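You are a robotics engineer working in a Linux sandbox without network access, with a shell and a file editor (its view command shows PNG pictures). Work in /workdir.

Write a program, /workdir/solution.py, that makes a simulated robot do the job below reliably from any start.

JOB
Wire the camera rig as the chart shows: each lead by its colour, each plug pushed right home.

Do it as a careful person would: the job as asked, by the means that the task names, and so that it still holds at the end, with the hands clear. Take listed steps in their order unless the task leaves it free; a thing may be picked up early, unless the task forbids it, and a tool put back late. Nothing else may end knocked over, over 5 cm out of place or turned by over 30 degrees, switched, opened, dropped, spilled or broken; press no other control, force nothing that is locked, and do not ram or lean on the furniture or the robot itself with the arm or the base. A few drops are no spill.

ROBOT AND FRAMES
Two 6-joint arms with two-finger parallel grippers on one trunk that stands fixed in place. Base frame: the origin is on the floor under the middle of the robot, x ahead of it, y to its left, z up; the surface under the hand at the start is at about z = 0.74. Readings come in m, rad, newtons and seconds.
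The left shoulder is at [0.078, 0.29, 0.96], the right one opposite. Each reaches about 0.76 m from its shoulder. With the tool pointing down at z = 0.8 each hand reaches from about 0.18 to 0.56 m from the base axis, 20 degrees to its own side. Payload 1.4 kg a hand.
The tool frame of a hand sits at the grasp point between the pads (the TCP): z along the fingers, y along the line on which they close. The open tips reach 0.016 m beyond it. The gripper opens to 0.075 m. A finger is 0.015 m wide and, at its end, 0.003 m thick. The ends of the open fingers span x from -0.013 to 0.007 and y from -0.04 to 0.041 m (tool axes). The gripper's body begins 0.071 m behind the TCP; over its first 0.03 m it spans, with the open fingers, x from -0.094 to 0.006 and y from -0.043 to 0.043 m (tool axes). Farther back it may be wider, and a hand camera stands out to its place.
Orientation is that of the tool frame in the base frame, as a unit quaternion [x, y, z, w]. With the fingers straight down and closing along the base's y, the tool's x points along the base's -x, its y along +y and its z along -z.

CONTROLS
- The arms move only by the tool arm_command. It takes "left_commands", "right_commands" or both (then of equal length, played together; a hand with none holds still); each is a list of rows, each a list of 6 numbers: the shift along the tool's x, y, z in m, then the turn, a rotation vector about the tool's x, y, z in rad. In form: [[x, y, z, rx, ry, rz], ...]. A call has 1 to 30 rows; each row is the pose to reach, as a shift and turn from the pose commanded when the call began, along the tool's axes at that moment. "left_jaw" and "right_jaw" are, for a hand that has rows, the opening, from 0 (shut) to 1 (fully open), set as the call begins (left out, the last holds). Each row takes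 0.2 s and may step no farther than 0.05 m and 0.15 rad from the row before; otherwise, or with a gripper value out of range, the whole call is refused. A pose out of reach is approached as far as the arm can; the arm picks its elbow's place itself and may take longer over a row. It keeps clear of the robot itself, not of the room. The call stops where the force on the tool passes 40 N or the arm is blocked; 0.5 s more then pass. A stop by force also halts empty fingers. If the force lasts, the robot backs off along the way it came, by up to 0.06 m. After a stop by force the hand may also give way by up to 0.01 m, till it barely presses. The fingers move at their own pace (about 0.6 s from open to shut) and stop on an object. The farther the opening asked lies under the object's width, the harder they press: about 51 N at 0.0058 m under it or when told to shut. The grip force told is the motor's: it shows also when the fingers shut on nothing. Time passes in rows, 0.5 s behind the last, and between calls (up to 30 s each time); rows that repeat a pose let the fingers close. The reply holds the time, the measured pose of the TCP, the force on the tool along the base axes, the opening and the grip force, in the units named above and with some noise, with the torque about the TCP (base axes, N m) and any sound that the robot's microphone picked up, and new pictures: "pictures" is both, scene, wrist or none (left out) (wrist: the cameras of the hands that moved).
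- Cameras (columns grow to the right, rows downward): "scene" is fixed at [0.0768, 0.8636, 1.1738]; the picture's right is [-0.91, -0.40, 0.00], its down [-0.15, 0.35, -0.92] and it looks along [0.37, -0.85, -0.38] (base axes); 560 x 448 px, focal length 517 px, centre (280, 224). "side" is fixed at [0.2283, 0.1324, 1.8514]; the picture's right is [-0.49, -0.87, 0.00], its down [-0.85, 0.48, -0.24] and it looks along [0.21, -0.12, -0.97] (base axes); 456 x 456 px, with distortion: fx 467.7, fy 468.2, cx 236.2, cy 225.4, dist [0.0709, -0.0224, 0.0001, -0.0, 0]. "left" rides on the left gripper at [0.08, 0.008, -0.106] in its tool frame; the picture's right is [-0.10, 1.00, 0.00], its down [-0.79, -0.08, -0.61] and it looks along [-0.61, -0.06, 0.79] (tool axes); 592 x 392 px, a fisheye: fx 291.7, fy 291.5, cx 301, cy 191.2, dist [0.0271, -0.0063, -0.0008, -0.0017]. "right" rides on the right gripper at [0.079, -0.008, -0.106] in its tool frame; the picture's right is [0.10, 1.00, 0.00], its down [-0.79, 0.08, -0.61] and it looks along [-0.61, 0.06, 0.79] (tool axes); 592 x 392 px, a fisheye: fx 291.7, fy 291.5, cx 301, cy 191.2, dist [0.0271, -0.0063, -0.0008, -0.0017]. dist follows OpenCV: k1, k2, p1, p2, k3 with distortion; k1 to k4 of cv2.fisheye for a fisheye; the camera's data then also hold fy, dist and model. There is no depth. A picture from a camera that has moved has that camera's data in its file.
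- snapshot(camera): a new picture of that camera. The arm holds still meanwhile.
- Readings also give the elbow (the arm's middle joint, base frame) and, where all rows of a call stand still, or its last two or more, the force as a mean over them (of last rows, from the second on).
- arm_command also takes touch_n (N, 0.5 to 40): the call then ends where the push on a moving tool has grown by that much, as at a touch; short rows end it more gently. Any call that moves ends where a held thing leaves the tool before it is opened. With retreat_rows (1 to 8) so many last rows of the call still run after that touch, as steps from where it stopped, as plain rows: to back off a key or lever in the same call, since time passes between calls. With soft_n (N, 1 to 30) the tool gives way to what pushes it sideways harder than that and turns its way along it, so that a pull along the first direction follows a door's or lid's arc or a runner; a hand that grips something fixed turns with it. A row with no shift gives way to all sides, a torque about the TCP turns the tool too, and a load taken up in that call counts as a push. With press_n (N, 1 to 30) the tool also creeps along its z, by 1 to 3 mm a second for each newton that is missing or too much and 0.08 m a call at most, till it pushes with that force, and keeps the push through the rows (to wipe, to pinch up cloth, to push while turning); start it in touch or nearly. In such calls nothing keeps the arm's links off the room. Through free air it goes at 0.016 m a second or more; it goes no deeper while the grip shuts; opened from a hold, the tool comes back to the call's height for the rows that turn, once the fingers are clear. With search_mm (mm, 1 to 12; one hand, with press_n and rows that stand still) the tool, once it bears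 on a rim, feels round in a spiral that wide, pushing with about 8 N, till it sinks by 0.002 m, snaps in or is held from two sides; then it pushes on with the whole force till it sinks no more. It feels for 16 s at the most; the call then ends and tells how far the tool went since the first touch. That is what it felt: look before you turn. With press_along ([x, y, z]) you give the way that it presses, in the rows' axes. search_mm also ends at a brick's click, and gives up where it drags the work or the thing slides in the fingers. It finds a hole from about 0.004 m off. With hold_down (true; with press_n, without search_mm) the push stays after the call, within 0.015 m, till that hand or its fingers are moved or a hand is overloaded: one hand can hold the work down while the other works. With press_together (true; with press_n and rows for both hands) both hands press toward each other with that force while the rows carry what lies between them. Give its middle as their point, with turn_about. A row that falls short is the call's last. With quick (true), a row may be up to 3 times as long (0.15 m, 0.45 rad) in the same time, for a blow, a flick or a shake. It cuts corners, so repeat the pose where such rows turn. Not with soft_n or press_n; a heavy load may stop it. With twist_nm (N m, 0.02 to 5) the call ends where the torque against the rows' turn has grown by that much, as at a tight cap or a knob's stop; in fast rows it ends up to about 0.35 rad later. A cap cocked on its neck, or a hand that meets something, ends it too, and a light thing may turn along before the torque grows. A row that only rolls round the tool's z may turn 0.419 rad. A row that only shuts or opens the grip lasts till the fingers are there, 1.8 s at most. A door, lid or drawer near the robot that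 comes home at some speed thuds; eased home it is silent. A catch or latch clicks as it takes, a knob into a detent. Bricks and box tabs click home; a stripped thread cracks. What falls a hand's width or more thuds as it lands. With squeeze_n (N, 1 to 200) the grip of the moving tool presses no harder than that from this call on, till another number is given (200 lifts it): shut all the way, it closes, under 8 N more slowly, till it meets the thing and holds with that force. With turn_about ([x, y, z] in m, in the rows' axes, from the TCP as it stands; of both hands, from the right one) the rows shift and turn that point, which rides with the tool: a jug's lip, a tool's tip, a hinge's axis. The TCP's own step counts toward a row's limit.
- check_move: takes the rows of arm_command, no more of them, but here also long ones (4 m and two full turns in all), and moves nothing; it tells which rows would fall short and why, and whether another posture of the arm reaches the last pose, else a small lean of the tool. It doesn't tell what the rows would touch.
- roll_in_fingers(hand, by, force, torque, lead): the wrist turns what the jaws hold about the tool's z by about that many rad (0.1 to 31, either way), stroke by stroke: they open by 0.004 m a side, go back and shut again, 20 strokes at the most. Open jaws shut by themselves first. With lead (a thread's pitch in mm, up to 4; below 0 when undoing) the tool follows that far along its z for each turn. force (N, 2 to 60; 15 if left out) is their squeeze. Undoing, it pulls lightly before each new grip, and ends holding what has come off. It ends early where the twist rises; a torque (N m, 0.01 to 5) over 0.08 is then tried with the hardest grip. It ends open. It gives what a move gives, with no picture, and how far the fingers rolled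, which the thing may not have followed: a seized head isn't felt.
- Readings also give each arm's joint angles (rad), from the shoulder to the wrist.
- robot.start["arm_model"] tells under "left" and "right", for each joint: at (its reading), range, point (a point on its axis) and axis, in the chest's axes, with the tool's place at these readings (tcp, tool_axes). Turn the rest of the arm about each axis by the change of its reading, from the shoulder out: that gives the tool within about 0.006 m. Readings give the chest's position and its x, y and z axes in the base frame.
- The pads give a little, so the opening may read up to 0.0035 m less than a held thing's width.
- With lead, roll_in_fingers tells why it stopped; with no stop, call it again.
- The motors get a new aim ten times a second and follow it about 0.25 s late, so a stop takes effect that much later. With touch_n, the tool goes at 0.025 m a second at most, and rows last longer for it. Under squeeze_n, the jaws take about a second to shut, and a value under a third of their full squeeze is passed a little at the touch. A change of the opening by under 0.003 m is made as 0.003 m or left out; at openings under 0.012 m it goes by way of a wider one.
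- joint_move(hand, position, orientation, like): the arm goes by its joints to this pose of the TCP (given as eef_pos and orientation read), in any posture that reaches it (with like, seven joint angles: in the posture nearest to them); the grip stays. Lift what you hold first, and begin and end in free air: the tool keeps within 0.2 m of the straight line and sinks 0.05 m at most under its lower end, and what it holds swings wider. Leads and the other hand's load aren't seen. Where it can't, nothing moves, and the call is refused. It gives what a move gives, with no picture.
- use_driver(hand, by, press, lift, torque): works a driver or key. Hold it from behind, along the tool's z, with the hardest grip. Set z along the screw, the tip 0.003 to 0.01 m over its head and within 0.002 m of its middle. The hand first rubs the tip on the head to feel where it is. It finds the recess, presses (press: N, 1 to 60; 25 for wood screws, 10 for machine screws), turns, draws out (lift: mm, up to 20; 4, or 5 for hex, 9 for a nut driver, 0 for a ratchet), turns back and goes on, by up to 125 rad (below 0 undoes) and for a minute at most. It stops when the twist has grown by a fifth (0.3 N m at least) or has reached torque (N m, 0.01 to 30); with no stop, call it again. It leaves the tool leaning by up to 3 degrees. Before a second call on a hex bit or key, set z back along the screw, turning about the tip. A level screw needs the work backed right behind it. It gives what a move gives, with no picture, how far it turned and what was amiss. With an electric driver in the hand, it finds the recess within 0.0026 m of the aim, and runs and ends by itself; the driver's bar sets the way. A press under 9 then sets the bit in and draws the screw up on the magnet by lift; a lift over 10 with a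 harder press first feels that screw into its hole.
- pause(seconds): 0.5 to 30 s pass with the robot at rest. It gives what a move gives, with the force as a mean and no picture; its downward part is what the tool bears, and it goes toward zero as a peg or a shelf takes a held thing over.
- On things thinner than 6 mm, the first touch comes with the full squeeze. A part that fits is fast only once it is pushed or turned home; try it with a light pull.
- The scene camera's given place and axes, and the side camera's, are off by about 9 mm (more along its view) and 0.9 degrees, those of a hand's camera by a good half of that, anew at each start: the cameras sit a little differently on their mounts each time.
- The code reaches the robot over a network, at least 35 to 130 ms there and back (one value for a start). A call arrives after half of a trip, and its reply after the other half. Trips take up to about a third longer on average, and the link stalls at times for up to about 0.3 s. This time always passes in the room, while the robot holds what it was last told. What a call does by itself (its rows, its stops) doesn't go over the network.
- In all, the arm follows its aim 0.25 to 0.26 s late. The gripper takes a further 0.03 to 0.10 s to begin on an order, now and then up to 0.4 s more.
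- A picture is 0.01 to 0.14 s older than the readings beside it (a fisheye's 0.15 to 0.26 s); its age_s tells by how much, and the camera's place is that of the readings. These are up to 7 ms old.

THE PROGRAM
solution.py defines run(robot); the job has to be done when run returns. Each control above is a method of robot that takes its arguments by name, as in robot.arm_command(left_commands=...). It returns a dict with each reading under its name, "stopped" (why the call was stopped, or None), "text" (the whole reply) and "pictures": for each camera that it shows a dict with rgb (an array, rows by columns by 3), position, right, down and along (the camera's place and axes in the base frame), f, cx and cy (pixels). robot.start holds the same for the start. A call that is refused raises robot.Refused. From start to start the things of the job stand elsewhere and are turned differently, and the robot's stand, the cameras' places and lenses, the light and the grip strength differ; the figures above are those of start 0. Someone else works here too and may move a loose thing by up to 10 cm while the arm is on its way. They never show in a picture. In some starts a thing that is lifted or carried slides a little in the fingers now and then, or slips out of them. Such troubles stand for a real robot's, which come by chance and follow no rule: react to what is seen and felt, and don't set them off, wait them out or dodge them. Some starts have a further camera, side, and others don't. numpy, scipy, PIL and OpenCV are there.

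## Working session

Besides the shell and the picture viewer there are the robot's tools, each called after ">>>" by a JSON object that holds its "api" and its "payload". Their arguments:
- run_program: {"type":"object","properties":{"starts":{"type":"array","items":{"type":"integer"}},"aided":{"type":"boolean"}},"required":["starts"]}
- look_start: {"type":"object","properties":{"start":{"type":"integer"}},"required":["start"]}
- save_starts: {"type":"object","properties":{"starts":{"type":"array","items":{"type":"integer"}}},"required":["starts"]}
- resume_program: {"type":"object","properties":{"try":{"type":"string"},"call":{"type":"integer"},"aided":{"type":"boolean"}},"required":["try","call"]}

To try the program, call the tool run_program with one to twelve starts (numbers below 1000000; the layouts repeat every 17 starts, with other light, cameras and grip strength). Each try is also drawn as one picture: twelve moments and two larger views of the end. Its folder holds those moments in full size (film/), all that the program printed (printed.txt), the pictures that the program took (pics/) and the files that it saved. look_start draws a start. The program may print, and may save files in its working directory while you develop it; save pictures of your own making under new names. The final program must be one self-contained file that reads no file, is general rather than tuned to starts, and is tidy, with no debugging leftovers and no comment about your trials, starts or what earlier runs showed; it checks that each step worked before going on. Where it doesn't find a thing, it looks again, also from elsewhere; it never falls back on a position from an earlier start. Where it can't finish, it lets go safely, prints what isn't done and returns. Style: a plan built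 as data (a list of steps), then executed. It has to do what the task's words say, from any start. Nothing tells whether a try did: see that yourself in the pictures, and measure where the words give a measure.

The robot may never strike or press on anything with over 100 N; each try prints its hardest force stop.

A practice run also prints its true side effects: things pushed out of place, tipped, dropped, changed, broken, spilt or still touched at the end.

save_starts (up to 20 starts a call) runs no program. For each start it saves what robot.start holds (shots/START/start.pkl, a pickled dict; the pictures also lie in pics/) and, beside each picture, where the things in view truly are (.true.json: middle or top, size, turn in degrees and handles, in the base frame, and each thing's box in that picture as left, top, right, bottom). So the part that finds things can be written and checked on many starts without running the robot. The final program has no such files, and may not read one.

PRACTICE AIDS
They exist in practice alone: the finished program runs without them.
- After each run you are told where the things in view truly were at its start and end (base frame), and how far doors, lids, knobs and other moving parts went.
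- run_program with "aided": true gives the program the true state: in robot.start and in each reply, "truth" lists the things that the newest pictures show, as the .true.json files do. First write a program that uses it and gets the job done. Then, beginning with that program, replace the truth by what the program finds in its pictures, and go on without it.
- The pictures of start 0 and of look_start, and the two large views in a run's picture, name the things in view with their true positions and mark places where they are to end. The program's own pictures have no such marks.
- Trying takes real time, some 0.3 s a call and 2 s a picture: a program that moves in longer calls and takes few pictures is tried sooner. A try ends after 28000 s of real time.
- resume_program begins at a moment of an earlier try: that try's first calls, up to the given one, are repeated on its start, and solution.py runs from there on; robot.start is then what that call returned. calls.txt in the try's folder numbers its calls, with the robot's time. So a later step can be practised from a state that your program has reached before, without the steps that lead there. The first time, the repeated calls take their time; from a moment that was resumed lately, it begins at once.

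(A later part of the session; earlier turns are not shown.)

```bash
cd /workdir && cat job.py
```

```text
from lib import *  #dev

# -------------------------------------------------------------- loose plugs

TILT = 27 * DEG
HOLD_AT = 23.5 * MM
ON_TABLE = np.diag([0.004, 0.004, 0.0003, 0.005, 0.005, 0.2]) ** 2
BRIGHT = (1.0, 0.0, 0.0)
IN_SOCKET = np.diag([0.004, 0.0008, 0.0006, 0.02, 0.05, 0.03]) ** 2


def socket_pose(socket):
    return Pose((0, SOCKETS[socket][1] * MM, 0))


def spread_about(pose, view, sizes):
    """A covariance from sizes along and across the line of sight to pose, and about pose's axes."""
    ray = (pose.p - view.camera.p) / np.linalg.norm(pose.p - view.camera.p)
    along, across, *turns = np.array(sizes) ** 2
    spread = np.zeros((6, 6))
    spread[:3, :3] = across * np.eye(3) + (along - across) * np.outer(ray, ray)
    spread[3:, 3:] = pose.R @ np.diag(turns) @ pose.R.T
    return spread


def spread_in_hand(pose, view, sizes):
    """A covariance for a held plug: sizes along, up and across the line of sight, and about its axes at the grip."""
    ray = (pose.p - view.camera.p) / np.linalg.norm(pose.p - view.camera.p)
    up = np.cross(ray, pose.R[:, 1]) / np.linalg.norm(np.cross(ray, pose.R[:, 1]))
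    root = np.zeros((6, 6))
    root[:3, :3] = np.c_[ray, up, np.cross(ray, up)] * sizes[:3] * MM
    root[3:, 3:] = pose.R * sizes[3:] * DEG
    root[:3, 3:] = -skew(HOLD_AT * pose.R[:, 0]) @ root[3:, 3:]
    return root @ root.T


def pinched(held):
    """The pose that the pads force on a plug which lay at held in the tool's frame."""
    ahead = held.R[:, 0] * (1, 0, 1) / np.hypot(held.R[0, 0], held.R[2, 0])
    return Pose(held.p * (1, 0, 1), np.c_[ahead, (0, 1, 0), np.cross(ahead, (0, 1, 0))])


def slide(pose, view, axis, by):
    """pose, moved along the line of sight till its coordinate axis has changed by so much."""
    ray = pose.p - view.camera.p
    return pose.shifted(*(ray * by / ray[axis]))


def lattice(xs, ys, z):
    return np.array([(x, y, z) for x in xs for y in ys])


def gaps(points, others):
    """For each point, how far the nearest of the others is, as seen from above."""
    return np.linalg.norm(points[:, None, :2] - others[:, :2], axis=2).min(1, initial=1.0)


def left_of(points, line):
    """How far points lie to the left of a line that leads away from the rig."""
    line = line[line[:, 0].argsort()]
    return points[..., 1] - np.interp(points[..., 0], line[:, 0], line[:, 1])


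def finger_room(points):
    """How far beside a seated plug's cord the points of a loose plug must lie, for the fingers to get at it."""
    return np.interp(points[..., 0], (-0.13, -0.05), (0.016, 0.03))


def intrusion(points, cord):
    """How far a plug, given by points along it, lies inside the room that a hanging cord takes."""
    return (finger_room(points) - abs(left_of(points, cord))).max(-1)


class Grip:
    """A way to take a lead with the fingertips on the table; tool is given in the plug's frame.

    Unless it straddles them, the fingers push hanging cords aside on their way down.
    """

    def __init__(self, shape, spot=Pose((-HOLD_AT, 0, 0)), tilt=TILT, lean=0.0, flipped=False, clutter=0.0,
                 straddles=False):
        self.spot, self.tilt, self.lean, self.clutter = spot, tilt, lean, clutter
        self.flipped = flipped  #dev
        self.on_body, self.straddles = spot.p[0] > -shape.length, straddles
        self.width = shape.width if self.on_body else 4.5 * MM
        self.jaw = self.width + (7 * MM if clutter > 0.05 else 11 * MM) if self.on_body else 17 * MM
        heading = flat_pose(spot.p, spot.yaw + np.pi * flipped) @ Pose(R=rotation((lean, 0, 0)))
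        tool = heading @ tool_pose((-10 * MM * np.sin(tilt), 0, 0), 0, tilt)
        self.tool = tool.shifted(z=-shape.height / 2 - (tool @ FINGER)[:, 2].min())


class Plug:
    """A loose plug as it was last seen."""

    def __init__(self, colour, shape, pose, score, ground):
        self.colour, self.shape, self.pose, self.score, self.ground = colour, shape, pose, score, ground
        self.mix, self.lead, self.on_edge = PAINTS[colour][1], np.zeros(2), False
        # Once it is in the fingers: its pose in the tool's frame, the grip used, its socket and how its rear looks.
        self.held = self.taken = self.socket = self.rear = None
        self.trail = ground.trail(colour, shape, pose)
        self.beside = ground.view.free.copy()
        for part in shape.parts:
            hull = cv2.convexHull(ground.view.project(pose @ part).round().astype(np.int32))
            cv2.fillConvexPoly(self.beside, hull, 0)
            cv2.polylines(self.beside, [hull], True, 0, 4)
        self.grip = Grip(shape, clutter=self.clutter(Pose((-HOLD_AT, 0, 0)), shape.width))
        top = ground.view.paints_at(pose @ lattice(np.arange(-30, -2) * MM, (-0.002, 0.002), shape.height / 2))
        neutral = (COLOURS.index("white"), COLOURS.index("black"), BARE, -1)
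        self.covered = float((~np.isin(top, (COLOURS.index(colour), *neutral))).mean())
        around = ground.view.paints_at(pose @ lattice(np.arange(-40, 20, 3) * MM, (-0.025, -0.016, 0.016, 0.025), 0))
        self.on_table = (around == BARE).sum() > 0.25 * (around >= 0).sum()

    @property
    def middle(self):
        return self.pose @ np.array([-self.shape.length / 2, 0, 0])

    def spine(self, pose=None):
        """Points from the shoulder to the end of the boot."""
        return (pose or self.pose) @ lattice(np.linspace(0, -self.shape.length - self.shape.boot, 8), (0,), 0)

    def line(self, steps=30):
        """Points a millimetre apart along the plug and so many steps of its cord, led straight on past its trail."""
        end = self.trail[-1] if self.trail else Pose(self.spine()[-1], self.pose.R)
        cord = [*(pose.p for pose in self.trail), *end @ lattice(-STEP * np.arange(1, 9), (0,), 0)]
        corners = np.array([self.pose @ (self.shape.nose, 0, 0), *self.spine(), *cord[:steps]])
        return np.linspace(corners[:-1], corners[1:], 6, endpoint=False, axis=1).reshape(-1, 3)

    def lies_under(self, other):
        """Whether another plug, or the first part of its cord, was seen to lie on this one's cord."""
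        line, paint = self.line(), COLOURS.index(other.colour)
        crossing = gaps(line, other.line(8)) < 0.003
        return other.colour != self.colour and any(
            (plug.ground.view.paints_at(line)[crossing] == paint).sum() >= 3 for plug in (self, other))

    def crowds(self, other):
        """Whether this plug, itself free to be taken, lies where the fingers would have to get at another."""
        return self.grip.clutter < 0.3 < other.grip.clutter and gaps(self.spine(), other.spine()[2:5]).min() < 0.027

    def fouls(self, other, pose=None):
        """Whether this plug or the first of its cord, as it lies or at pose, crosses the other end of its lead."""
        neck = (pose or self.pose) @ lattice(np.arange(-90, 9, 4) * MM, (0,), 0)
        return other is not self and other.colour == self.colour and gaps(neck, other.line(10)).min() < 0.005

    def right_of(self, other):
        return left_of(self.middle, other.line()) < left_of(other.middle, self.line())

    def heading_at(self, place):
        """The heading that the stiff cord will give the plug once it is moved to place."""
        tail = (self.trail or [self.pose])[-1] @ np.array([STEP * len(self.trail) - 0.15, 0, 0])
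        before, after = (complex(*(point - tail)[:2]) for point in (self.pose.p, place))
        return self.pose.yaw + 1.2 * np.angle(after / before)

    def seek_cord(self, view, spot):
        """The plug's pose, shifted so that a spot of its trail lies on the cord in view; and how plain that is."""
        shifts, spot = np.arange(-12, 13) * MM, self.pose @ spot
        paints = view.paints_at(spot @ lattice(np.arange(-12, 13, 2) * MM, shifts, 0)).reshape(-1, len(shifts))
        shares = (paints == COLOURS.index(self.colour)).mean(0)
        best = (gaussian_filter1d(shares, 1.5) - 15 * abs(shifts)).argmax()
        return self.pose.shifted(*(shifts[best] * spot.R[:, 1])), shares[best]

    def clutter(self, spot, width):
        """The share of the room for the fingers at spot that is taken by other things."""
        flank = width / 2 + np.arange(1.5, 9) * MM
        room = self.pose @ spot @ lattice(np.arange(-8, 8.1, 1.5) * MM, np.r_[flank, -flank], 0)
        room[:, 2] = TABLE_Z + 2.5 * MM
        view = self.ground.view
        shown = sample(self.beside, view.project(room), cv2.INTER_NEAREST) > 0
        return float((shown & (view.paints_at(room) != BARE)).sum() / max(shown.sum(), len(room) / 2))

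    def gone_in(self, view):
        """Whether a view shows the bare table where the plug lay."""
        body = self.pose @ lattice(np.arange(-30, -1) * MM, (-0.003, 0, 0.003), 0)
        return (view.paints_at(body) == BARE).mean() > 0.5

    def grips(self):
        """The ways to take hold of the plug or its cord, in order to move it."""
        spots = [(Pose((-back * MM, 0, 0)), self.shape.width) for back in (10, 17, 24, 29)]
        spots += [(Pose((-43 * MM, 0, 0)), 8 * MM)] + [(self.pose.inv() @ pose, 7 * MM) for pose in self.trail]
        for spot, width in spots:
            clutter = self.clutter(spot, width)
            for tilt, lean, flipped in itertools.product((-12, 8, 24, 35), (0, -14, 14), (False, True)):
                yield Grip(self.shape, spot, tilt * DEG, lean * DEG, flipped, clutter)


class Strand(Plug):
    """A straight run of cord that leads away from the rig, taken as the trail of a plug that need not be there."""

    @classmethod
    def all_in(cls, view, colour, shape):
        ground, boot = Ground(view), Pose((shape.length + shape.boot, 0, 0))
        line = lattice((-0.12,), view.camera.p[1] + np.arange(-0.07, 0.07, 0.002), TABLE_Z + 3 * MM)
        strands = [cls(colour, shape, shape.lying(x, y, yaw) @ boot, 0.0, ground)
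                   for x, y, _ in line[view.paints_at(line) == COLOURS.index(colour)] for yaw in (-0.6, 0, 0.6)]
        return [strand for strand in strands
                if len(strand.trail) > 9 and np.ptp([pose.yaw for pose in strand.trail[:9]]) < 35 * DEG]

    def grips(self):
        for pose, tilt in itertools.product(self.trail[1:6], (-12, 8)):
            spot = self.pose.inv() @ pose
            yield Grip(self.shape, spot, tilt * DEG, clutter=self.clutter(spot, 7 * MM), straddles=True)


# ------------------------------------------------------------------- the job

# The chart, from right to left; this is also the order of work, so that each cord comes to lie on the finished ones.
WIRING = {
    "orange": ("LAMP/POWER", "SUPPLY/LAMP"),
    "black": ("SUPPLY/TRIGGER", "TRIGGER/POWER"),
    "purple": ("TRIGGER/SYNC B", "CAMERA B/SYNC"),
    "yellow": ("TRIGGER/SYNC A", "CAMERA A/SYNC"),
    "green": ("CAMERA B/DATA", "RECORDER/CAM B"),
    "red": ("CAMERA A/DATA", "RECORDER/CAM A"),
    "white": ("RECORDER/LAN", "NETWORK/LAN"),
}
CLEAR_Z = 0.04
LIFT = 0.02
# how far a plug is moved at the least to get it clear, and how far its cord may then pull it back
TOW, SPRING = 0.025, 0.015
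# the stages in which a lead is drawn off the seated ones by its cord: back, aside and up
DRAW = [(0.01, 0.0, 0.03), (0.02, 0.01, 0.05), (0.035, 0.025, 0.05), (0.05, 0.035, 0.04), (0.07, 0.04, 0.03)]
# x and z of the tool, its tilt and its opening, for looks at the table
LOOKOUTS = [(-0.17, 0.09, 0, 0.0), (-0.09, 0.04, 15, 0.075), (-0.24, 0.10, -15, 0.0), (-0.12, 0.04, 32, 0.075)]
# where a nose is likeliest to enter, in mm to the left of and above a socket's middle, and how widely that scatters
AIMS = {"lan": (0, -0.3, 0.6, 1.1), "usb": (0, 0.2, 0.6, 0.9), "jack": (0, 0.6, 0.6, 0.9), "dc": (0, 0.6, 0.6, 0.9)}
# By its outline, a level plug seems to point upward by this much.
NOSE_UP = 1.4 * DEG
MOST_SETBACKS = 50
# newtons, row by row
FEEL = (4, 7.5, 7.5)
PUSHES = [(10, 20, 30, 25, 11, 3, 3), (11, 23, 33, 26, 12, 3, 3), (12, 25, 36, 26, 12, 3, 3)]


def between(socket, colour):
    """Whether a socket lies between the two that a lead of this colour joins."""
    right, left = WIRING[colour]
    return SOCKETS[right][1] < SOCKETS[socket][1] < SOCKETS[left][1]


class Setback(Exception):
    """A step that did not work out."""


class Job:
    """The state of the work. Its steps may give further steps, which are then taken first."""

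    def __init__(self, robot):
        self.robot, self.front = robot, Front()
        self.troubles = (Setback, robot.Refused, ValueError, cv2.error)
        self.hands = {side: Hand(robot, side, self.front) for side in ("left", "right")}
        self.wiring = {socket: colour for colour, ends in WIRING.items() for socket in ends}
        self.shapes = {colour: Shape(SOCKETS[socket][0]) for socket, colour in self.wiring.items()}
        self.postures = {colour: [shape] + [Shape(shape.kind, on_edge=True)] * (not shape.round)
                         for colour, shape in self.shapes.items()}
        self.courses = {socket: course_scores(socket_pose(mate).p[1] - socket_pose(socket).p[1])
                        for ends in WIRING.values() for socket, mate in (ends, ends[::-1])}
        self.loose, self.awkward, self.stale, self.topples = [], set(), False, 0
        self.seated, self.proud = set(), set()
        self.tries, self.clearings, self.searches, self.draws = Counter(), Counter(), Counter(), Counter()
        self.failed_grips, self.checks, self.checked = [], 0, False
        self.hand = None

    # ---- moving about

    def use(self, side):
        """Makes the hand of a side the working one, with the other one out of its way."""
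        if self.hand and self.hand.side != side:
            self.park(self.hand.side)
        self.hand = self.hands[side]
        return self.hand

    def go(self, *waypoints, **options):
        view = self.hand.move(*waypoints, **options)
        if self.hand.stopped:
            raise Setback("the arm met something")
        return view

    def look(self, *waypoints, **options):
        return self.settle(self.go(*waypoints, look=True, **options))

    def settle(self, view):
        """Places a view by the rig's lettering, with the known plugs left out."""
        for socket in self.seated:
            view.cover(self.shapes[self.wiring[socket]], socket_pose(socket))
        if self.hand.load:
            view.cover(self.hand.load.shape, self.hand.tool @ self.hand.load.held)
        before = view.camera  #dev
        self.hand.sight(view)
        view.jump = dd(view.camera.minus(before))  #dev
        return view

    def route(self, goal):
        """Waypoints to goal that pass over everything on the table."""
        here = self.hand.tool
        rise = [here.shifted(z=CLEAR_Z - here.p[2])] if here.p[2] < CLEAR_Z - 0.008 else []
        drop = [goal.shifted(z=CLEAR_Z - goal.p[2])] if goal.p[2] < CLEAR_Z - 0.008 else []
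        return rise + drop + [goal]

    def sides_near(self, y):
        """Both sides, first the one that is nearer to a place along the rig."""
        place = self.hands["left"].base.inv() @ np.array([0, y, 0])
< truncated lines 301-800 >
...k(plug.shape.parts)
        overhead = any(self.clearance(outline * (1, 1, 0) + (0, 0, z)) < 0.008 for z in (-0.004, 0.004))
        back = min((-0.056 if overhead else -0.02) - outline[:, 0].max(), 0)
        snared = pose.p[2] < -0.02 and (plug.covered > 0.02 or top_near(pose) > Ground.LEVEL)
        draws = [(min(-by * pose.R[0, 0], back), -by * pose.R[1, 0], 0.004)
                 for by in (0.03 * snared, 0.015 * snared, 0)]
        pose = pose.shifted(*next((draw for draw in draws if hand.reaches(hand.tool.shifted(*draw))), draws[-1]))
        span = goal.minus(pose)
        way = [pose.nudged(span * share) for share in np.linspace(0, 1, 2 + int(np.linalg.norm(span[:3]) / 0.014))]
        heights = np.array([max(step.p[2], top_near(step) + LIFT) if plug.taken.on_body else pose.p[2] for step in way])
        heights = np.minimum(np.maximum.accumulate(heights), np.maximum.accumulate(heights[::-1])[::-1])
        D.say('way', pp(pose)[:3], 'snared' * int(snared), 'top', round(heights.max() * 1e3))  #dev
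        raised = [step.shifted(z=z - step.p[2]) for step, z in zip(way, heights)]
        return [step @ plug.held.inv() for step in [pose] + raised]

    def tool_for(self, socket, depth, aside):
        """The tool's pose at which the held plug's nose is so deep in a socket, and so far off its middle."""
        plug = self.hand.load
        nose = Pose(socket_pose(socket).p + (depth, *aside), rotation((0, -NOSE_UP, 0)))
        return nose @ Pose((-plug.shape.nose, 0, 0)) @ plug.held.inv()

    def nose_offset(self, socket):
        plug = self.hand.load
        return self.hand.tool @ plug.held @ np.array([plug.shape.nose, 0, 0]) - socket_pose(socket).p

    def land(self, socket, waypoints, depth, aim, press=None):
        """Brings the nose straight to a point before a socket, and learns by how much to lead it next time."""
        hand, plug = self.hand, self.hand.load
        run_in = [self.tool_for(socket, depth - back, aim + plug.lead) for back in (0.004, 0)]
        view = hand.land(*waypoints, *run_in, press=press)
        if hand.stopped:
            raise Setback("the arm met something")
        lag = self.nose_offset(socket)[1:] - aim  #dev
        plug.lead = np.clip(plug.lead - 0.7 * (self.nose_offset(socket)[1:] - aim), -0.005, 0.005)
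        self.settle(view)
        if plug.colour == "white":
            self.check_rear(view)
        else:
            self.follow_grip(view)
        D.say('land', aim * 1e3, 'lag', lag * 1e3, 'lead', plug.lead * 1e3, 'nose', self.nose_offset(socket) * 1e3, self.hand.force)  #dev
        return view

    def carry(self, socket):
        """Brings the held plug before its socket; a white one is first looked at with the table behind it."""
        hand, plug = self.hand, self.hand.load
        before = self.tool_for(socket, -0.02, (0, 0))
        if plug.colour == "white":
            view = self.look(*self.way_to(socket_pose(socket) @ Pose((-0.075, 0, -0.006), rotation((0, 20 * DEG, 0)))))
            self.follow_grip(view)
            plug.rear = (hand.tool @ plug.held).inv() @ self.fit_rear(view, hand.tool @ plug.held)[0]
        way = [] if plug.colour == "white" else self.way_to(before @ plug.held)
        self.land(socket, way + [before], -0.008, MM * np.array(AIMS[plug.shape.kind][:2]))

    def fit_rear(self, view, expected):
        shape = self.hand.load.shape
        spread = spread_in_hand(expected, view, (0.2, 2, 0.3, 0.3, 0.3, 0.3))
        return shape.behind(-shape.length).fit(view, BRIGHT, expected, spread, (4, 3, 2, 1.5))

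    def check_rear(self, view):
        """Only a white plug's rear shows against the pale devices: enough to notice a slip, but not to follow it."""
        hand, plug = self.hand, self.hand.load
        expected = hand.tool @ plug.held @ plug.rear
        pose, agreeing = self.fit_rear(view, expected)
        D.keep('grip', view, [(plug.shape, pose)], view.patches, view.jump, 'rear', round(np.linalg.norm(pose.p - expected.p) * 1e3, 1), round(agreeing, 2), hand.width)  #dev
        if hand.width < plug.shape.width - 0.005 or agreeing < 0.3 or np.linalg.norm(pose.p - expected.p) > 0.0016:
            raise Setback("the plug has shifted in the fingers")

    def follow_grip(self, view):
        """Looks whether the plug has slid in the fingers, and follows it if it has."""
        hand, plug = self.hand, self.hand.load
        if hand.width < plug.shape.width - 0.005:
            raise Setback("the plug slipped out")
        expected, nose = hand.tool @ plug.held, np.array([plug.shape.nose, 0, 0])
        spread = spread_in_hand(expected, view, (0.2, 1, 0.3, 0.5, 1.5, 0.7))
        pose, agreeing = self.refit(view, expected, *plug.shape.fit(view, plug.mix, expected, spread, (3, 2, 1.5, 1.5)))
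        D.keep('grip', view, [(plug.shape, pose)], view.patches, view.jump, 'change', dd(pose.minus(expected)), round(agreeing, 2), hand.width)  #dev
        if np.linalg.norm(pose @ nose - expected @ nose) > 0.0004:
            plug.held = hand.tool.inv() @ pose
        off = (plug.held @ plug.grip.tool).minus(Pose())
        if agreeing < 0.4 or np.linalg.norm(off[:3]) > 0.011 or np.linalg.norm(off[3:]) > 10 * DEG:
            raise Setback("the plug has shifted in the fingers")

    def push(self, socket, forces, realign=False):
        """Presses the held plug along its socket with one force after another; gives how deep the nose is then."""
        hand = self.hand
        rest = hand.joints_for(self.tool_for(socket, self.nose_offset(socket)[0], (0, 0))) if realign else hand.q
        newton = hand.lead_for(np.array([1.0, 0, 0]), socket_pose(socket).p)
        view = self.settle(hand.send([rest - hand.sag + force * newton for force in forces], quick=True, look=True))
        D.keep('push', view, [(hand.load.shape, hand.tool @ hand.load.held)], max(forces), view.patches, view.jump, 'nose', self.nose_offset(socket) * 1e3, pp(hand.tool @ hand.load.held)[3:], hand.force, D.truth(hand, hand.load.colour), hand.sounds, str(hand.stopped)[11:16])  #dev
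        return self.nose_offset(socket)[0]

    def drive(self, socket, snapped=False):
        """Pushes the entered plug, harder each time, till it is heard and seen to be home; tells whether it is."""
        hand, nose, before = self.hand, self.hand.load.shape.nose, 0.0
        for forces in PUSHES:
            depth = self.push(socket, forces, realign=forces is not PUSHES[0])
            snapped |= hand.heard("snap", "click")
            if snapped and (depth > nose - 0.0009 or nose - 0.0018 < depth < before + 0.0003):
                return True
            if depth < 0.0015:
                return False
            before = depth
        return depth > nose - (0.0035 if snapped else 0.0015)

    def ease(self):
        """Takes the strain off the arm."""
        hand = self.hand
        rest = hand.motors - hand.sag
        hand.send([hand.aim + (rest - hand.aim) * share for share in (0.5, 0.9, 0.9)])

    def insert(self, socket):
        """Sets the nose on the likeliest spot, time after time, till it is felt to enter; then pushes it home."""
        hand, plug = self.hand, self.hand.load
        spots = lattice(*[np.arange(-3.5, 3.6, 0.1) * MM] * 2, 0)[:, :2]
        first, scatter = MM * np.reshape(AIMS[plug.shape.kind], (2, 2))
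        chances = (1 + (((spots - first) / scatter) ** 2).sum(1) / 4) ** -3
        hand.heard("snap", "click")
        for _ in range(11):
            depth, *aside = self.nose_offset(socket)
            back = [self.tool_for(socket, -0.004, aside)] if depth > -0.003 else []
            press = hand.lead_for(np.array([2.0, 0, 0]), socket_pose(socket).p)
            view = self.land(socket, back, 0.001, spots[chances.argmax()], press)
            # The touch tells the one thing that the camera cannot: how far along the line of sight the plug sits.
            plug.held = hand.tool.inv() @ slide(hand.tool @ plug.held, view, 0, -self.nose_offset(socket)[0])
            D.say('    at', self.nose_offset(socket)[1:] * 1e3)  #dev
            chances *= 1 - 0.8 * np.exp(-(np.linalg.norm(spots - self.nose_offset(socket)[1:], axis=1) / 0.0009) ** 4)
            entered = self.push(socket, FEEL) > 0.0007
            if entered and self.drive(socket):
                return
            self.ease()
            if entered or hand.adrift:
                self.look(self.tool_for(socket, -0.03, self.nose_offset(socket)[1:]), slow=1, press=np.zeros(6))
                if self.nose_offset(socket)[0] > 0:
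                    return
                hand.resync()
        raise Setback("the plug does not go in")

    def release(self):
        """Opens the fingers without strain and lifts them clear; on the way they lay flat a plug that is on edge."""
        hand, plug = self.hand, self.hand.load
        self.ease()
        hand.load, self.stale = None, True
        hand.send([hand.motors - hand.sag] * 3, jaw=hand.width + 0.013)
        if plug.on_edge:
            self.topples += 1
            level = hand.tool.shifted(z=TABLE_Z + 0.0125 - (hand.tool @ FINGER)[:, 2].min())
            hand.move(level, level @ Pose((0, 0.021 if self.topples % 2 else -0.021, 0)), slow=1)
            D.say('topple', (hand.tool @ FINGER)[:, 2].min() * 1e3 - TABLE_Z * 1e3)  #dev
        hand.move(hand.tool.shifted(-0.004, 0, 0.02), hand.tool.shifted(-0.01, 0, CLEAR_Z - hand.tool.p[2]), hold=0)
        hand.resync()

    def put_down(self, least, planned):
        """Lays the held plug on a clear part of the table."""
        hand, plug = self.hand, self.hand.load
        place = self.free_place(plug, least, planned)
        D.say('put down', pp(place))  #dev
        goal = place @ plug.taken.tool
        hand.move(*self.way_to(place), goal.shifted(z=0.004), goal, slow=1, press=np.zeros(6))
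        self.loose.append(Plug(plug.colour, plug.shape, place, 0.0, plug.ground))

    def look_back(self):
        """Looks where the plug that was put down has come to rest."""
        self.note(self.look(*self.route(self.outlook(self.loose[-1], self.hand.side)), jaw=0.06))

    def confirm(self, socket):
        """Looks whether the plug has stayed in its socket."""
        self.seated.add(socket)
        self.proud.discard(socket)
        self.searches[self.wiring[socket]] = self.draws[self.wiring[socket]] = 0
        view = self.look(tool_pose((-0.055, socket_pose(socket).p[1], 0.05), 0, 22 * DEG), jaw=0.06)
        if not self.home(self.plug_in(view, socket)):
            return [("check", [socket])]
        self.note(view)

    def check_all(self):
        self.checks, self.checked = self.checks + 1, True
        sockets = list(SOCKETS)[::1 if self.hand and self.hand.side == "left" else -1]
        return [("check", sockets[a:b]) for a, b in ((0, 3), (3, 7), (7, 11), (11, 14))]

    def check(self, sockets):
        """Looks at some neighbouring sockets from above, and again at any whose plug does not seem home."""
        ys = {socket: socket_pose(socket).p[1] for socket in sockets}
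        found = {socket: [] for socket in sockets}
        for shift in (None, -0.03, 0.04):
            doubtful = [socket for socket in sockets if not self.home(found[socket])
                        and (shift is None or socket in self.seated or found[socket])]
            if not doubtful:
                break
            y = np.mean([ys[socket] for socket in doubtful]) + (shift or 0)
            self.use(self.sides_near(np.mean(list(ys.values())))[0])
            for x, z in ((-0.02, 0.07), (-0.04, 0.06)):
                view = self.look(*self.route(tool_pose((x, y, z), 0, 20 * DEG)), jaw=0.0)
                if view.sighted:
                    break
            for socket in doubtful:
                found[socket] += self.plug_in(view, socket)
        self.seated = (self.seated - set(sockets)) | {socket for socket in sockets if found[socket]}
        self.proud = (self.proud - set(sockets)) | {socket for socket in sockets
                                                    if found[socket] and not self.home(found[socket])}
        return [step for socket in sockets if socket in self.proud and self.tries[socket] < 12
                for step in (("press_home", socket, found[socket][-1]), ("release",), ("confirm", socket))]

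    def press_home(self, socket, pose):
        """Takes hold of a plug that stands out of its socket and pushes it in."""
        D.say('===== press home', socket, pp(pose))  #dev
        hand, colour = self.use(self.sides_near(pose.p[1])[0]), self.wiring[socket]
        grip, self.checked = Grip(self.shapes[colour]), False
        self.tries[socket] += 2
        straight = socket_pose(socket).shifted(pose.p[0])
        askew = abs((pose @ grip.spot).p[1] - straight.p[1])
        self.look(*self.route((straight @ grip.tool).shifted(z=0.02)), jaw=grip.jaw + 2.5 * askew)
        view = self.look(straight @ grip.tool, slow=1)
        hand.send([hand.aim] * 6, jaw=0.0)
        plug = Plug(colour, self.shapes[colour], straight, 1.0, Ground(view))
        plug.held, plug.taken, plug.socket, hand.load = hand.tool.inv() @ straight, grip, socket, plug
        self.push(socket, FEEL)
        self.drive(socket, snapped=True)

    def recover(self):
        """Lets go of whatever is held, on the table, and lifts the hand."""
        hand, self.stale = self.hand, True
        if hand and hand.load and hand.width > (0.008 if hand.load.taken.on_body else 0.0005):
            with contextlib.suppress(*self.troubles):
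                self.ease()
                self.put_down(0.0, set())
            self.release()
        elif hand:
            hand.load = None
            hand.send([hand.motors - hand.sag] * 3, jaw=min(hand.width + 0.01, 0.075))
            hand.move(hand.tool.shifted(z=max(0, CLEAR_Z - hand.tool.p[2])), hold=0)
            hand.resync()


def run(robot):
    job, setbacks = Job(robot), 0
    plan = [("park", "right"),
            ("calibrate", "left"), ("survey", "left"),
            ("calibrate", "right"), ("survey", "right"),
            ("wire",)]
    if D.prepare: plan = D.prepare(job, plan)  #dev
    while plan and setbacks < MOST_SETBACKS:
        action, *arguments = plan.pop(0)
        if action == "wire" and len(robot.log) > D.cap: break  #dev
        try:
            plan[:0] = getattr(job, action)(*arguments) or []
        except job.troubles as setback:
            print(f"{action}: {setback}")
            D.say('SETBACK', action, setback)  #dev
            if not isinstance(setback, Setback): D.say(__import__('traceback').format_exc())  #dev
            setbacks += 1
            job.recover()
            plan = [] if action == "calibrate" else plan if action == "survey" else [("wire",)]
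    for side in sorted(job.hands, key=lambda side: job.hands[side] is not job.hand):
        job.park(side)
    undone = [socket for socket in job.wiring if socket not in job.seated - job.proud]
    print("Not plugged in: " + ", ".join(undone) if undone else "All plugs are in.")
```

```bash
cd /workdir && sed -n 298,560p job.py
```

```text
    def sides_near(self, y):
        """Both sides, first the one that is nearer to a place along the rig."""
        place = self.hands["left"].base.inv() @ np.array([0, y, 0])
        return ("left", "right") if place[1] > 0 else ("right", "left")

    def clearance(self, points):
        """How far points stay from the devices and the seated plugs."""
        boxes = [((0.1, 0, -0.011), (0.105, 0.42, 0.053))]
        for socket in self.seated:
            shape, y = self.shapes[self.wiring[socket]], socket_pose(socket).p[1]
            boxes += [((-0.016, y, -0.001), (0.017, shape.width / 2, shape.height / 2 + 0.001)),
                      ((-0.043, y, -0.002), (0.011, 0.005, 0.006))]
        middles, halves = np.array(boxes).transpose(1, 0, 2)
        beyond = abs(points[:, None] - middles) - halves
        return (np.linalg.norm(beyond.clip(0), axis=2) + beyond.max(2).clip(None, 0)).min()

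    def cord(self, socket):
        """Points along the plug in a socket and the hanging part of its cord: as seen, or else as foreseen."""
        return socket_pose(socket) @ COURSES[self.courses[socket].argmax()]

    def hanging(self):
        return np.reshape([self.cord(socket) for socket in self.seated], (-1, 3))

    def sidestep(self, pose, grip, toward):
        """The shift from a grip at which the fingers come down with no hanging cord between them, or None.

        Shifts to the side of y = toward are preferred.
        """
        spot, cords = pose @ grip.spot, np.zeros((0, 3)) if grip.straddles else self.hanging()
        ahead, aside, _ = (spot.inv() @ cords[cords[:, 2] > TABLE_Z + 0.011]).T
        shifts = [shift * spot.R[:, 1] for shift in np.arange(-20, 21) * 2 * MM
                  if (abs(aside[abs(ahead) < 0.026] - shift) > grip.jaw / 2 + 0.005).all()]
        way = np.sign(toward - spot.p[1])
        return min(shifts, key=lambda shift: np.linalg.norm(shift) - 0.3 * shift[1] * way, default=None)

    def allows(self, side, pose, grip):
        """Whether a hand can take a grip on a plug at pose, clear of the devices, the seated plugs and their cords."""
        tool = pose @ grip.tool
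        return (abs(tool.yaw) < 110 * DEG and self.clearance(tool @ gripper_points(grip.jaw)) > 0.0025
                and self.sidestep(pose, grip, 0.0) is not None and self.hands[side].reaches(tool))

    # ---- keeping track of the plugs

    def missing(self, colour):
        """How many plugs of a colour are still to be plugged in."""
        return sum(self.wiring[socket] == colour for socket in self.wiring.keys() - self.seated)

    def lying(self, colour):
        return [plug for plug in self.loose if plug.colour == colour]

    def note(self, view):
        """Brings the list of loose plugs up to date from a view; gives those that it shows."""
        ground, fresh = Ground(view), []
        for socket in self.seated:
            if abs(socket_pose(socket).p[1] - view.camera.p[1]) < 0.16:
                paints = view.paints_at(socket_pose(socket) @ COURSES)
                fit = (paints == COLOURS.index(self.wiring[socket])) - 0.5 * (paints >= 0)
                self.courses[socket] = 0.4 * self.courses[socket] + fit.mean(1)
        sought = [(colour, shape) for colour in WIRING if self.missing(colour) for shape in self.postures[colour]]
        for colour, shape in sought:
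            lenient = self.searches[colour] > 1
            for score, pose in ground.plugs(colour, shape):
                pose, agreeing = shape.fit(view, PAINTS[colour][1], pose, ON_TABLE, reaches=(3, 2, 1.5))
                merit = score + 0.5 * agreeing - 0.08 * shape.on_edge
                plug = Plug(colour, shape, flat_pose(pose.p, pose.yaw), merit, ground)
                plain = (ground.shows(shape, pose) and score > 0.55 and agreeing > 0.4
                         and (len(plug.trail) > 1 or score > 0.7))
                placed = plug.on_table and abs(pose.p[1]) < 0.58 and pose.p[0] > -0.3
                if placed and (plain or lenient and len(plug.trail) > 3):
                    fresh.append(plug)
        older = [plug for plug in self.loose if not plug.gone_in(view)]
        self.loose = []
        for plug in sorted(fresh, key=lambda plug: -plug.score) + older:
            apart = all(np.linalg.norm(plug.middle - other.middle) > 0.011 for other in self.loose)
            if apart and len(self.lying(plug.colour)) < self.missing(plug.colour):
                self.loose.append(plug)
        D.keep('note', view, [(p.shape, p.pose) for p in self.loose], f"{view.patches} {view.jump}", ' '.join(f"{p.colour[:2]}{'E'*p.shape.on_edge}({p.pose.p[0]*1e3:.0f},{p.pose.p[1]*1e3:.0f},{p.pose.yaw/DEG:.0f} s{p.score:.2f} c{p.grip.clutter:.2f} v{p.covered:.2f} t{len(p.trail)})" for p in fresh if p in self.loose))  #dev
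        return [plug for plug in fresh if plug in self.loose]

    def plug_in(self, view, socket):
        """A list with the pose of the plug that is seen in a socket; empty if none is."""
        colour, hole = self.wiring[socket], socket_pose(socket)
        shape = self.shapes[colour].behind(0)
        mix = BRIGHT if colour == "white" else PAINTS[colour][1]
        fits = [shape.fit(view, mix, hole.shifted(-out), IN_SOCKET, reaches=(4, 3, 2, 1.5)) for out in (0, 0.006)]
        if max(agreeing for _, agreeing in fits) < 0.7 and colour != "white":
            askew = [flat_pose(hole.p + (0.003, 0, 0), yaw * DEG) @ Pose((-0.004, 0, 0)) for yaw in (-20, -10, 10, 20)]
            fits += [shape.fit(view, mix, pose, IN_SOCKET, reaches=(4, 3, 2, 1.5)) for pose in askew]
        pose, agreeing = max(fits, key=lambda fit: fit[1] + 4 * fit[0].p[0].clip(None, 0))
        body = view.paints_at(pose @ lattice(np.arange(-29, -3) * MM, (-0.003, 0, 0.003), 0.003))
        boot = view.paints_at(pose @ lattice(np.arange(-48, -40) * MM, (-0.001, 0, 0.001), 0))
        share = (boot != BARE).mean() if colour == "white" else (body == COLOURS.index(colour)).mean()
        D.keep('seat', view, [(shape, pose)], socket, view.patches, pp(hole.inv() @ pose), round(agreeing, 2), round(share, 2), np.array([f[0].p[0] * 1e3 for f in fits]))  #dev
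        return [pose] if share > 0.5 and agreeing > (0.5 if colour == "white" else 0.3) else []

    @staticmethod
    def home(poses):
        """Whether a plug sits deep and straight in its socket, by the poses at which it was seen."""
        if not poses:
            return False
        depth, yaw = np.median([(pose.p[0], pose.yaw) for pose in poses], 0)
        return depth > (-0.0005 if len(poses) < 3 else -0.001) and abs(yaw) < 4 * DEG

    # ---- choosing what to do

    def fitter(self, plug, socket, pose=None):
        """The side that can take a plug as it lies, or from pose, and put it into socket; or None."""
        hole, pose = socket_pose(socket), pose or plug.pose
        for side in self.sides_near((2 * hole.p[1] + pose.p[1]) / 3):
            if self.allows(side, pose, plug.grip) and self.hands[side].reaches(hole @ plug.grip.tool, 0.025):
                return side

    def goes_between(self, plug, colour):
        """Whether a plug already lies between another lead's ends, as its socket does; it then goes in between them."""
        socket = WIRING[plug.colour][0]
        return (between(socket, colour) and self.tries[socket] < 3 and not {socket, WIRING[colour][1]} & self.seated
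                and any(plug.right_of(end) for end in self.lying(colour))
                and all(plug.right_of(mate) for mate in self.lying(plug.colour) if mate is not plug))

    def cords_by(self, socket, plug):
        """The cords that a loose plug has to keep clear of, once socket is filled."""
        colour = self.wiring[socket]
        ends = [socket] if colour == plug.colour or self.goes_between(plug, colour) else WIRING[colour]
        return [self.cord(end) for end in ends]

    def in_way(self, plug, socket):
        """The other loose plugs that hamper this one, or that would lie under its lead once it is in socket."""
        def hampers(other):
            return other.crowds(plug) or any(end.lies_under(other) for end in self.lying(plug.colour))

        others = [other for other in self.loose if other is not plug and self.clearings[socket] < 5]
        return [other for other in others
                if any(intrusion(other.spine(), cord) > 0 for cord in self.cords_by(socket, other))
                or self.clearings[socket] < 3 and hampers(other)]

    def first_to_clear(self, plug, socket):
        """What to move, and how far at least, to get a plug out of a socket's way: its other end, if that blocks it."""
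        spine = plug.spine()
        needed = SPRING + max([(finger_room(spine) - left_of(spine, cord)).max() for cord in self.cords_by(socket, plug)
                               if intrusion(spine, cord) > 0], default=0.0)
        for mate in self.lying(plug.colour):
            gap = mate.middle[1] - plug.middle[1]
            if plug.colour != self.wiring[socket] and 0 < gap < needed + 0.02:
                return mate, max(TOW, needed + 0.035 - gap)
        return plug, TOW

    def cost(self, plug, socket):
        """How unpromising it is to put plug into socket next."""
        left = socket == WIRING[plug.colour][1]
        crossed = any(plug.right_of(mate) == left for mate in self.lying(plug.colour) if mate is not plug)
        # The end that has to pass over another lead's cord goes first, while its own cord is slack.
        across = any(between(other, plug.colour) for other in self.seated)
        return (len(self.in_way(plug, socket)) + 6 * crossed + left * (2.5 if across else 0.5)
                + 0.3 * self.tries[socket] + 1.5 * plug.grip.clutter + 4 * plug.covered)

    def tow_grip(self, plug):
        """The best side and grip for moving a plug to a handier place."""
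        def cost(grip):
            spot, tool = plug.pose @ grip.spot.p, plug.pose @ grip.tool
            unlike = np.linalg.norm(np.reshape([tool.minus(other) for other in self.failed_grips], (-1, 2, 3)), axis=2)
            tried = (unlike[:, 0] < 0.02).sum() + (unlike < (0.008, 0.12)).all(1).sum()
            overhung = gaps(spot[None], self.hanging())[0] < 0.012
            return (4 * grip.clutter + 8 * abs(grip.spot.p[0] + HOLD_AT) + 0.4 * (not grip.on_body) + 0.6 * tried
                    + 0.8 * overhung + 0.4 * abs(grip.tilt - 20 * DEG) + 2.5 * abs(grip.lean) + 0.15 * tool.yaw ** 2)

        for grip in sorted(plug.grips(), key=cost):
            for side in self.sides_near(plug.middle[1]):
                if self.allows(side, plug.pose, grip):
                    return side, grip
        raise Setback("there is no way to take hold of the plug")

    def crowding(self, plug, points):
        """How much of the table round some points is taken by other leads than the held plug's, or by its other end."""
        ground = plug.ground
        foreign = ~np.isin(ground.paint, (BARE, COLOURS.index(plug.colour)))
        taken = np.where(ground.seen, foreign, 0.2).astype(np.float32)
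        for other in self.loose:
            for line, width in ((other.line(0), 16), (other.line(), 8)):
                cv2.polylines(taken, [ground.cells(line).round().astype(np.int32)], False, 1.0, width)
        return sample(cv2.blur(taken, (11, 41)), ground.cells(points), cv2.INTER_NEAREST).mean(-1)

    def free_place(self, plug, least, planned):
        """A clear place for the held plug: at least so far from where it lay, away from filled and planned sockets."""
        hand, order = self.hand, list(WIRING)
        places = lattice(np.arange(-0.14, -0.054, 0.006), plug.pose.p[1] + np.arange(-0.2, 0.2, 0.004), 0)
        headings = np.array([plug.heading_at(place) for place in places])
        # A plug that its cord turns sideways is laid down straighter than it will stay.
        poses = [plug.shape.lying(*place[:2], heading if abs(heading) < 0.8 else 0.3 * heading)
                 for place, heading in zip(places, headings)]
        spines = np.array([plug.spine(pose) for pose in poses])
        shifts = spines.mean(1)[:, :2] - plug.spine().mean(0)[:2]
        costs = 6 * self.crowding(plug, spines) + 1.5 * (abs(headings) - 0.6).clip(0)
        costs += 6 * np.linalg.norm(shifts, axis=1) + 2 * (np.linalg.norm(shifts, axis=1) < least)
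        yielding = any(order.index(self.wiring[socket]) < order.index(plug.colour) for socket in planned)
        costs += 2 * (shifts[:, 1] < least) if yielding else 1.5 * abs(places[:, 1] - socket_pose(plug.socket).p[1])
        if not plug.taken.on_body:
            costs += 60 * (abs(shifts[:, 1]) + shifts[:, 0]).clip(0) + 20 * (places[:, 0] + 0.11).clip(0)
        for other in self.loose:
            crossing = (left_of(spines.mean(1), other.line()) < 0) != plug.right_of(other)
            costs += (3 if other.colour == plug.colour else 0.8) * crossing
        for mate in self.lying(plug.colour):
            costs += [4 * plug.fouls(mate, flat_pose(place, heading)) for place, heading in zip(places, headings)]
        depths = [intrusion(spines, cord) for socket in self.seated | planned for cord in self.cords_by(socket, plug)]
        costs += np.interp(np.max(depths, 0), (-SPRING, 0, 0.03), (0, 1.2, 3)) if depths else 0
        for pose, kept in itertools.product([poses[i] for i in costs.argsort()[:300]], (1, 0.5, 0)):
            pose = flat_pose(pose.p, kept * pose.yaw)
            tool = pose @ plug.taken.tool
            turn = abs(tool.yaw - (plug.pose @ plug.taken.tool).yaw)
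            clear = self.clearance(tool @ gripper_points(plug.taken.jaw)) > 0.004
            if turn < 170 * DEG and clear and hand.reaches(tool) and self.fitter(plug, plug.socket, pose.shifted(0.01)):
                return pose
        self.failed_grips.append(plug.pose @ plug.taken.tool)
        return plug.pose

    # ---- steps: getting ready

    def park(self, side):
        hand = self.hand = self.hands[side]
        hand.move(*self.route(hand.base @ tool_pose((0.33, 0.42 * hand.sign, 0.97), 0, 10 * DEG)), hold=0)
        self.hand = None

    def calibrate(self, side):
        """Finds how the hand's camera sits, and where the rig stands."""
        hand = self.use(side)
        nominal = hand.mount  #dev
        for x, y, tilt in ((0.38, 0.2, 20), (0.36, 0.3, 8), (0.33, 0.13, 28)):
            shots = []
            for jaw in (0.075, 0.052, 0.03):
                self.go(tool_pose((x, y * hand.sign, 0.86), 0, tilt * DEG), jaw=jaw, hold=4, look=True)
                shots.append((hand.reply["pictures"][side], hand.width))
            mount, agreeing = fit_mount(shots, hand.mount)
            if agreeing > 0.7:
                break
        if agreeing < 0.5:
            raise Setback("the fingers are not to be made out")
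        hand.mount = mount
        table = lattice(np.arange(0.27, 0.46, 0.004), hand.sign * np.arange(0, 0.4, 0.004), 0.74)
        hand.sample_table(shots[-1][0], table)
        view = hand.view(shots[-1][0])
        others = [(0.40, 0.12, 0.85, 28), (0.37, 0.28, 0.85, 22), (0.44, 0.2, 0.88, 20), (0.35, 0.1, 0.84, 25)]
        while not hand.find_rig(view):
            if not others:
                raise Setback("the rig is not in view")
            x, y, z, tilt = others.pop(0)
            view = self.go(tool_pose((x, y * hand.sign, z), 0, tilt * DEG), jaw=0.0, look=True)
        D.keep('rig', view, [], side, 'mount', dd(hand.mount.minus(nominal)), round(agreeing, 2), view.patches, pp(hand.base.inv()))  #dev
        for y in (0.33, 0.08):
            view = self.look(tool_pose((-0.11, y * hand.sign, 0.04), 0, 25 * DEG))
            D.keep('cal', view, [], view.patches, view.jump)  #dev

    def survey(self, side):
        for y in (0.06, 0.18, 0.30, 0.42):
            self.look_out(y * self.hands[side].sign, LOOKOUTS[0], side)

    def look_out(self, y, lookout, side):
        """Notes the plugs that are seen from a lookout; gives the view, or None if the hand does not get there."""
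        x, z, tilt, jaw = lookout
        goal = tool_pose((x, y, z), 0, tilt * DEG)
        if self.hands[side].reaches(goal):
            self.use(side)
            view = self.look(*self.route(goal), jaw=jaw)
            self.note(view)
            return view
```

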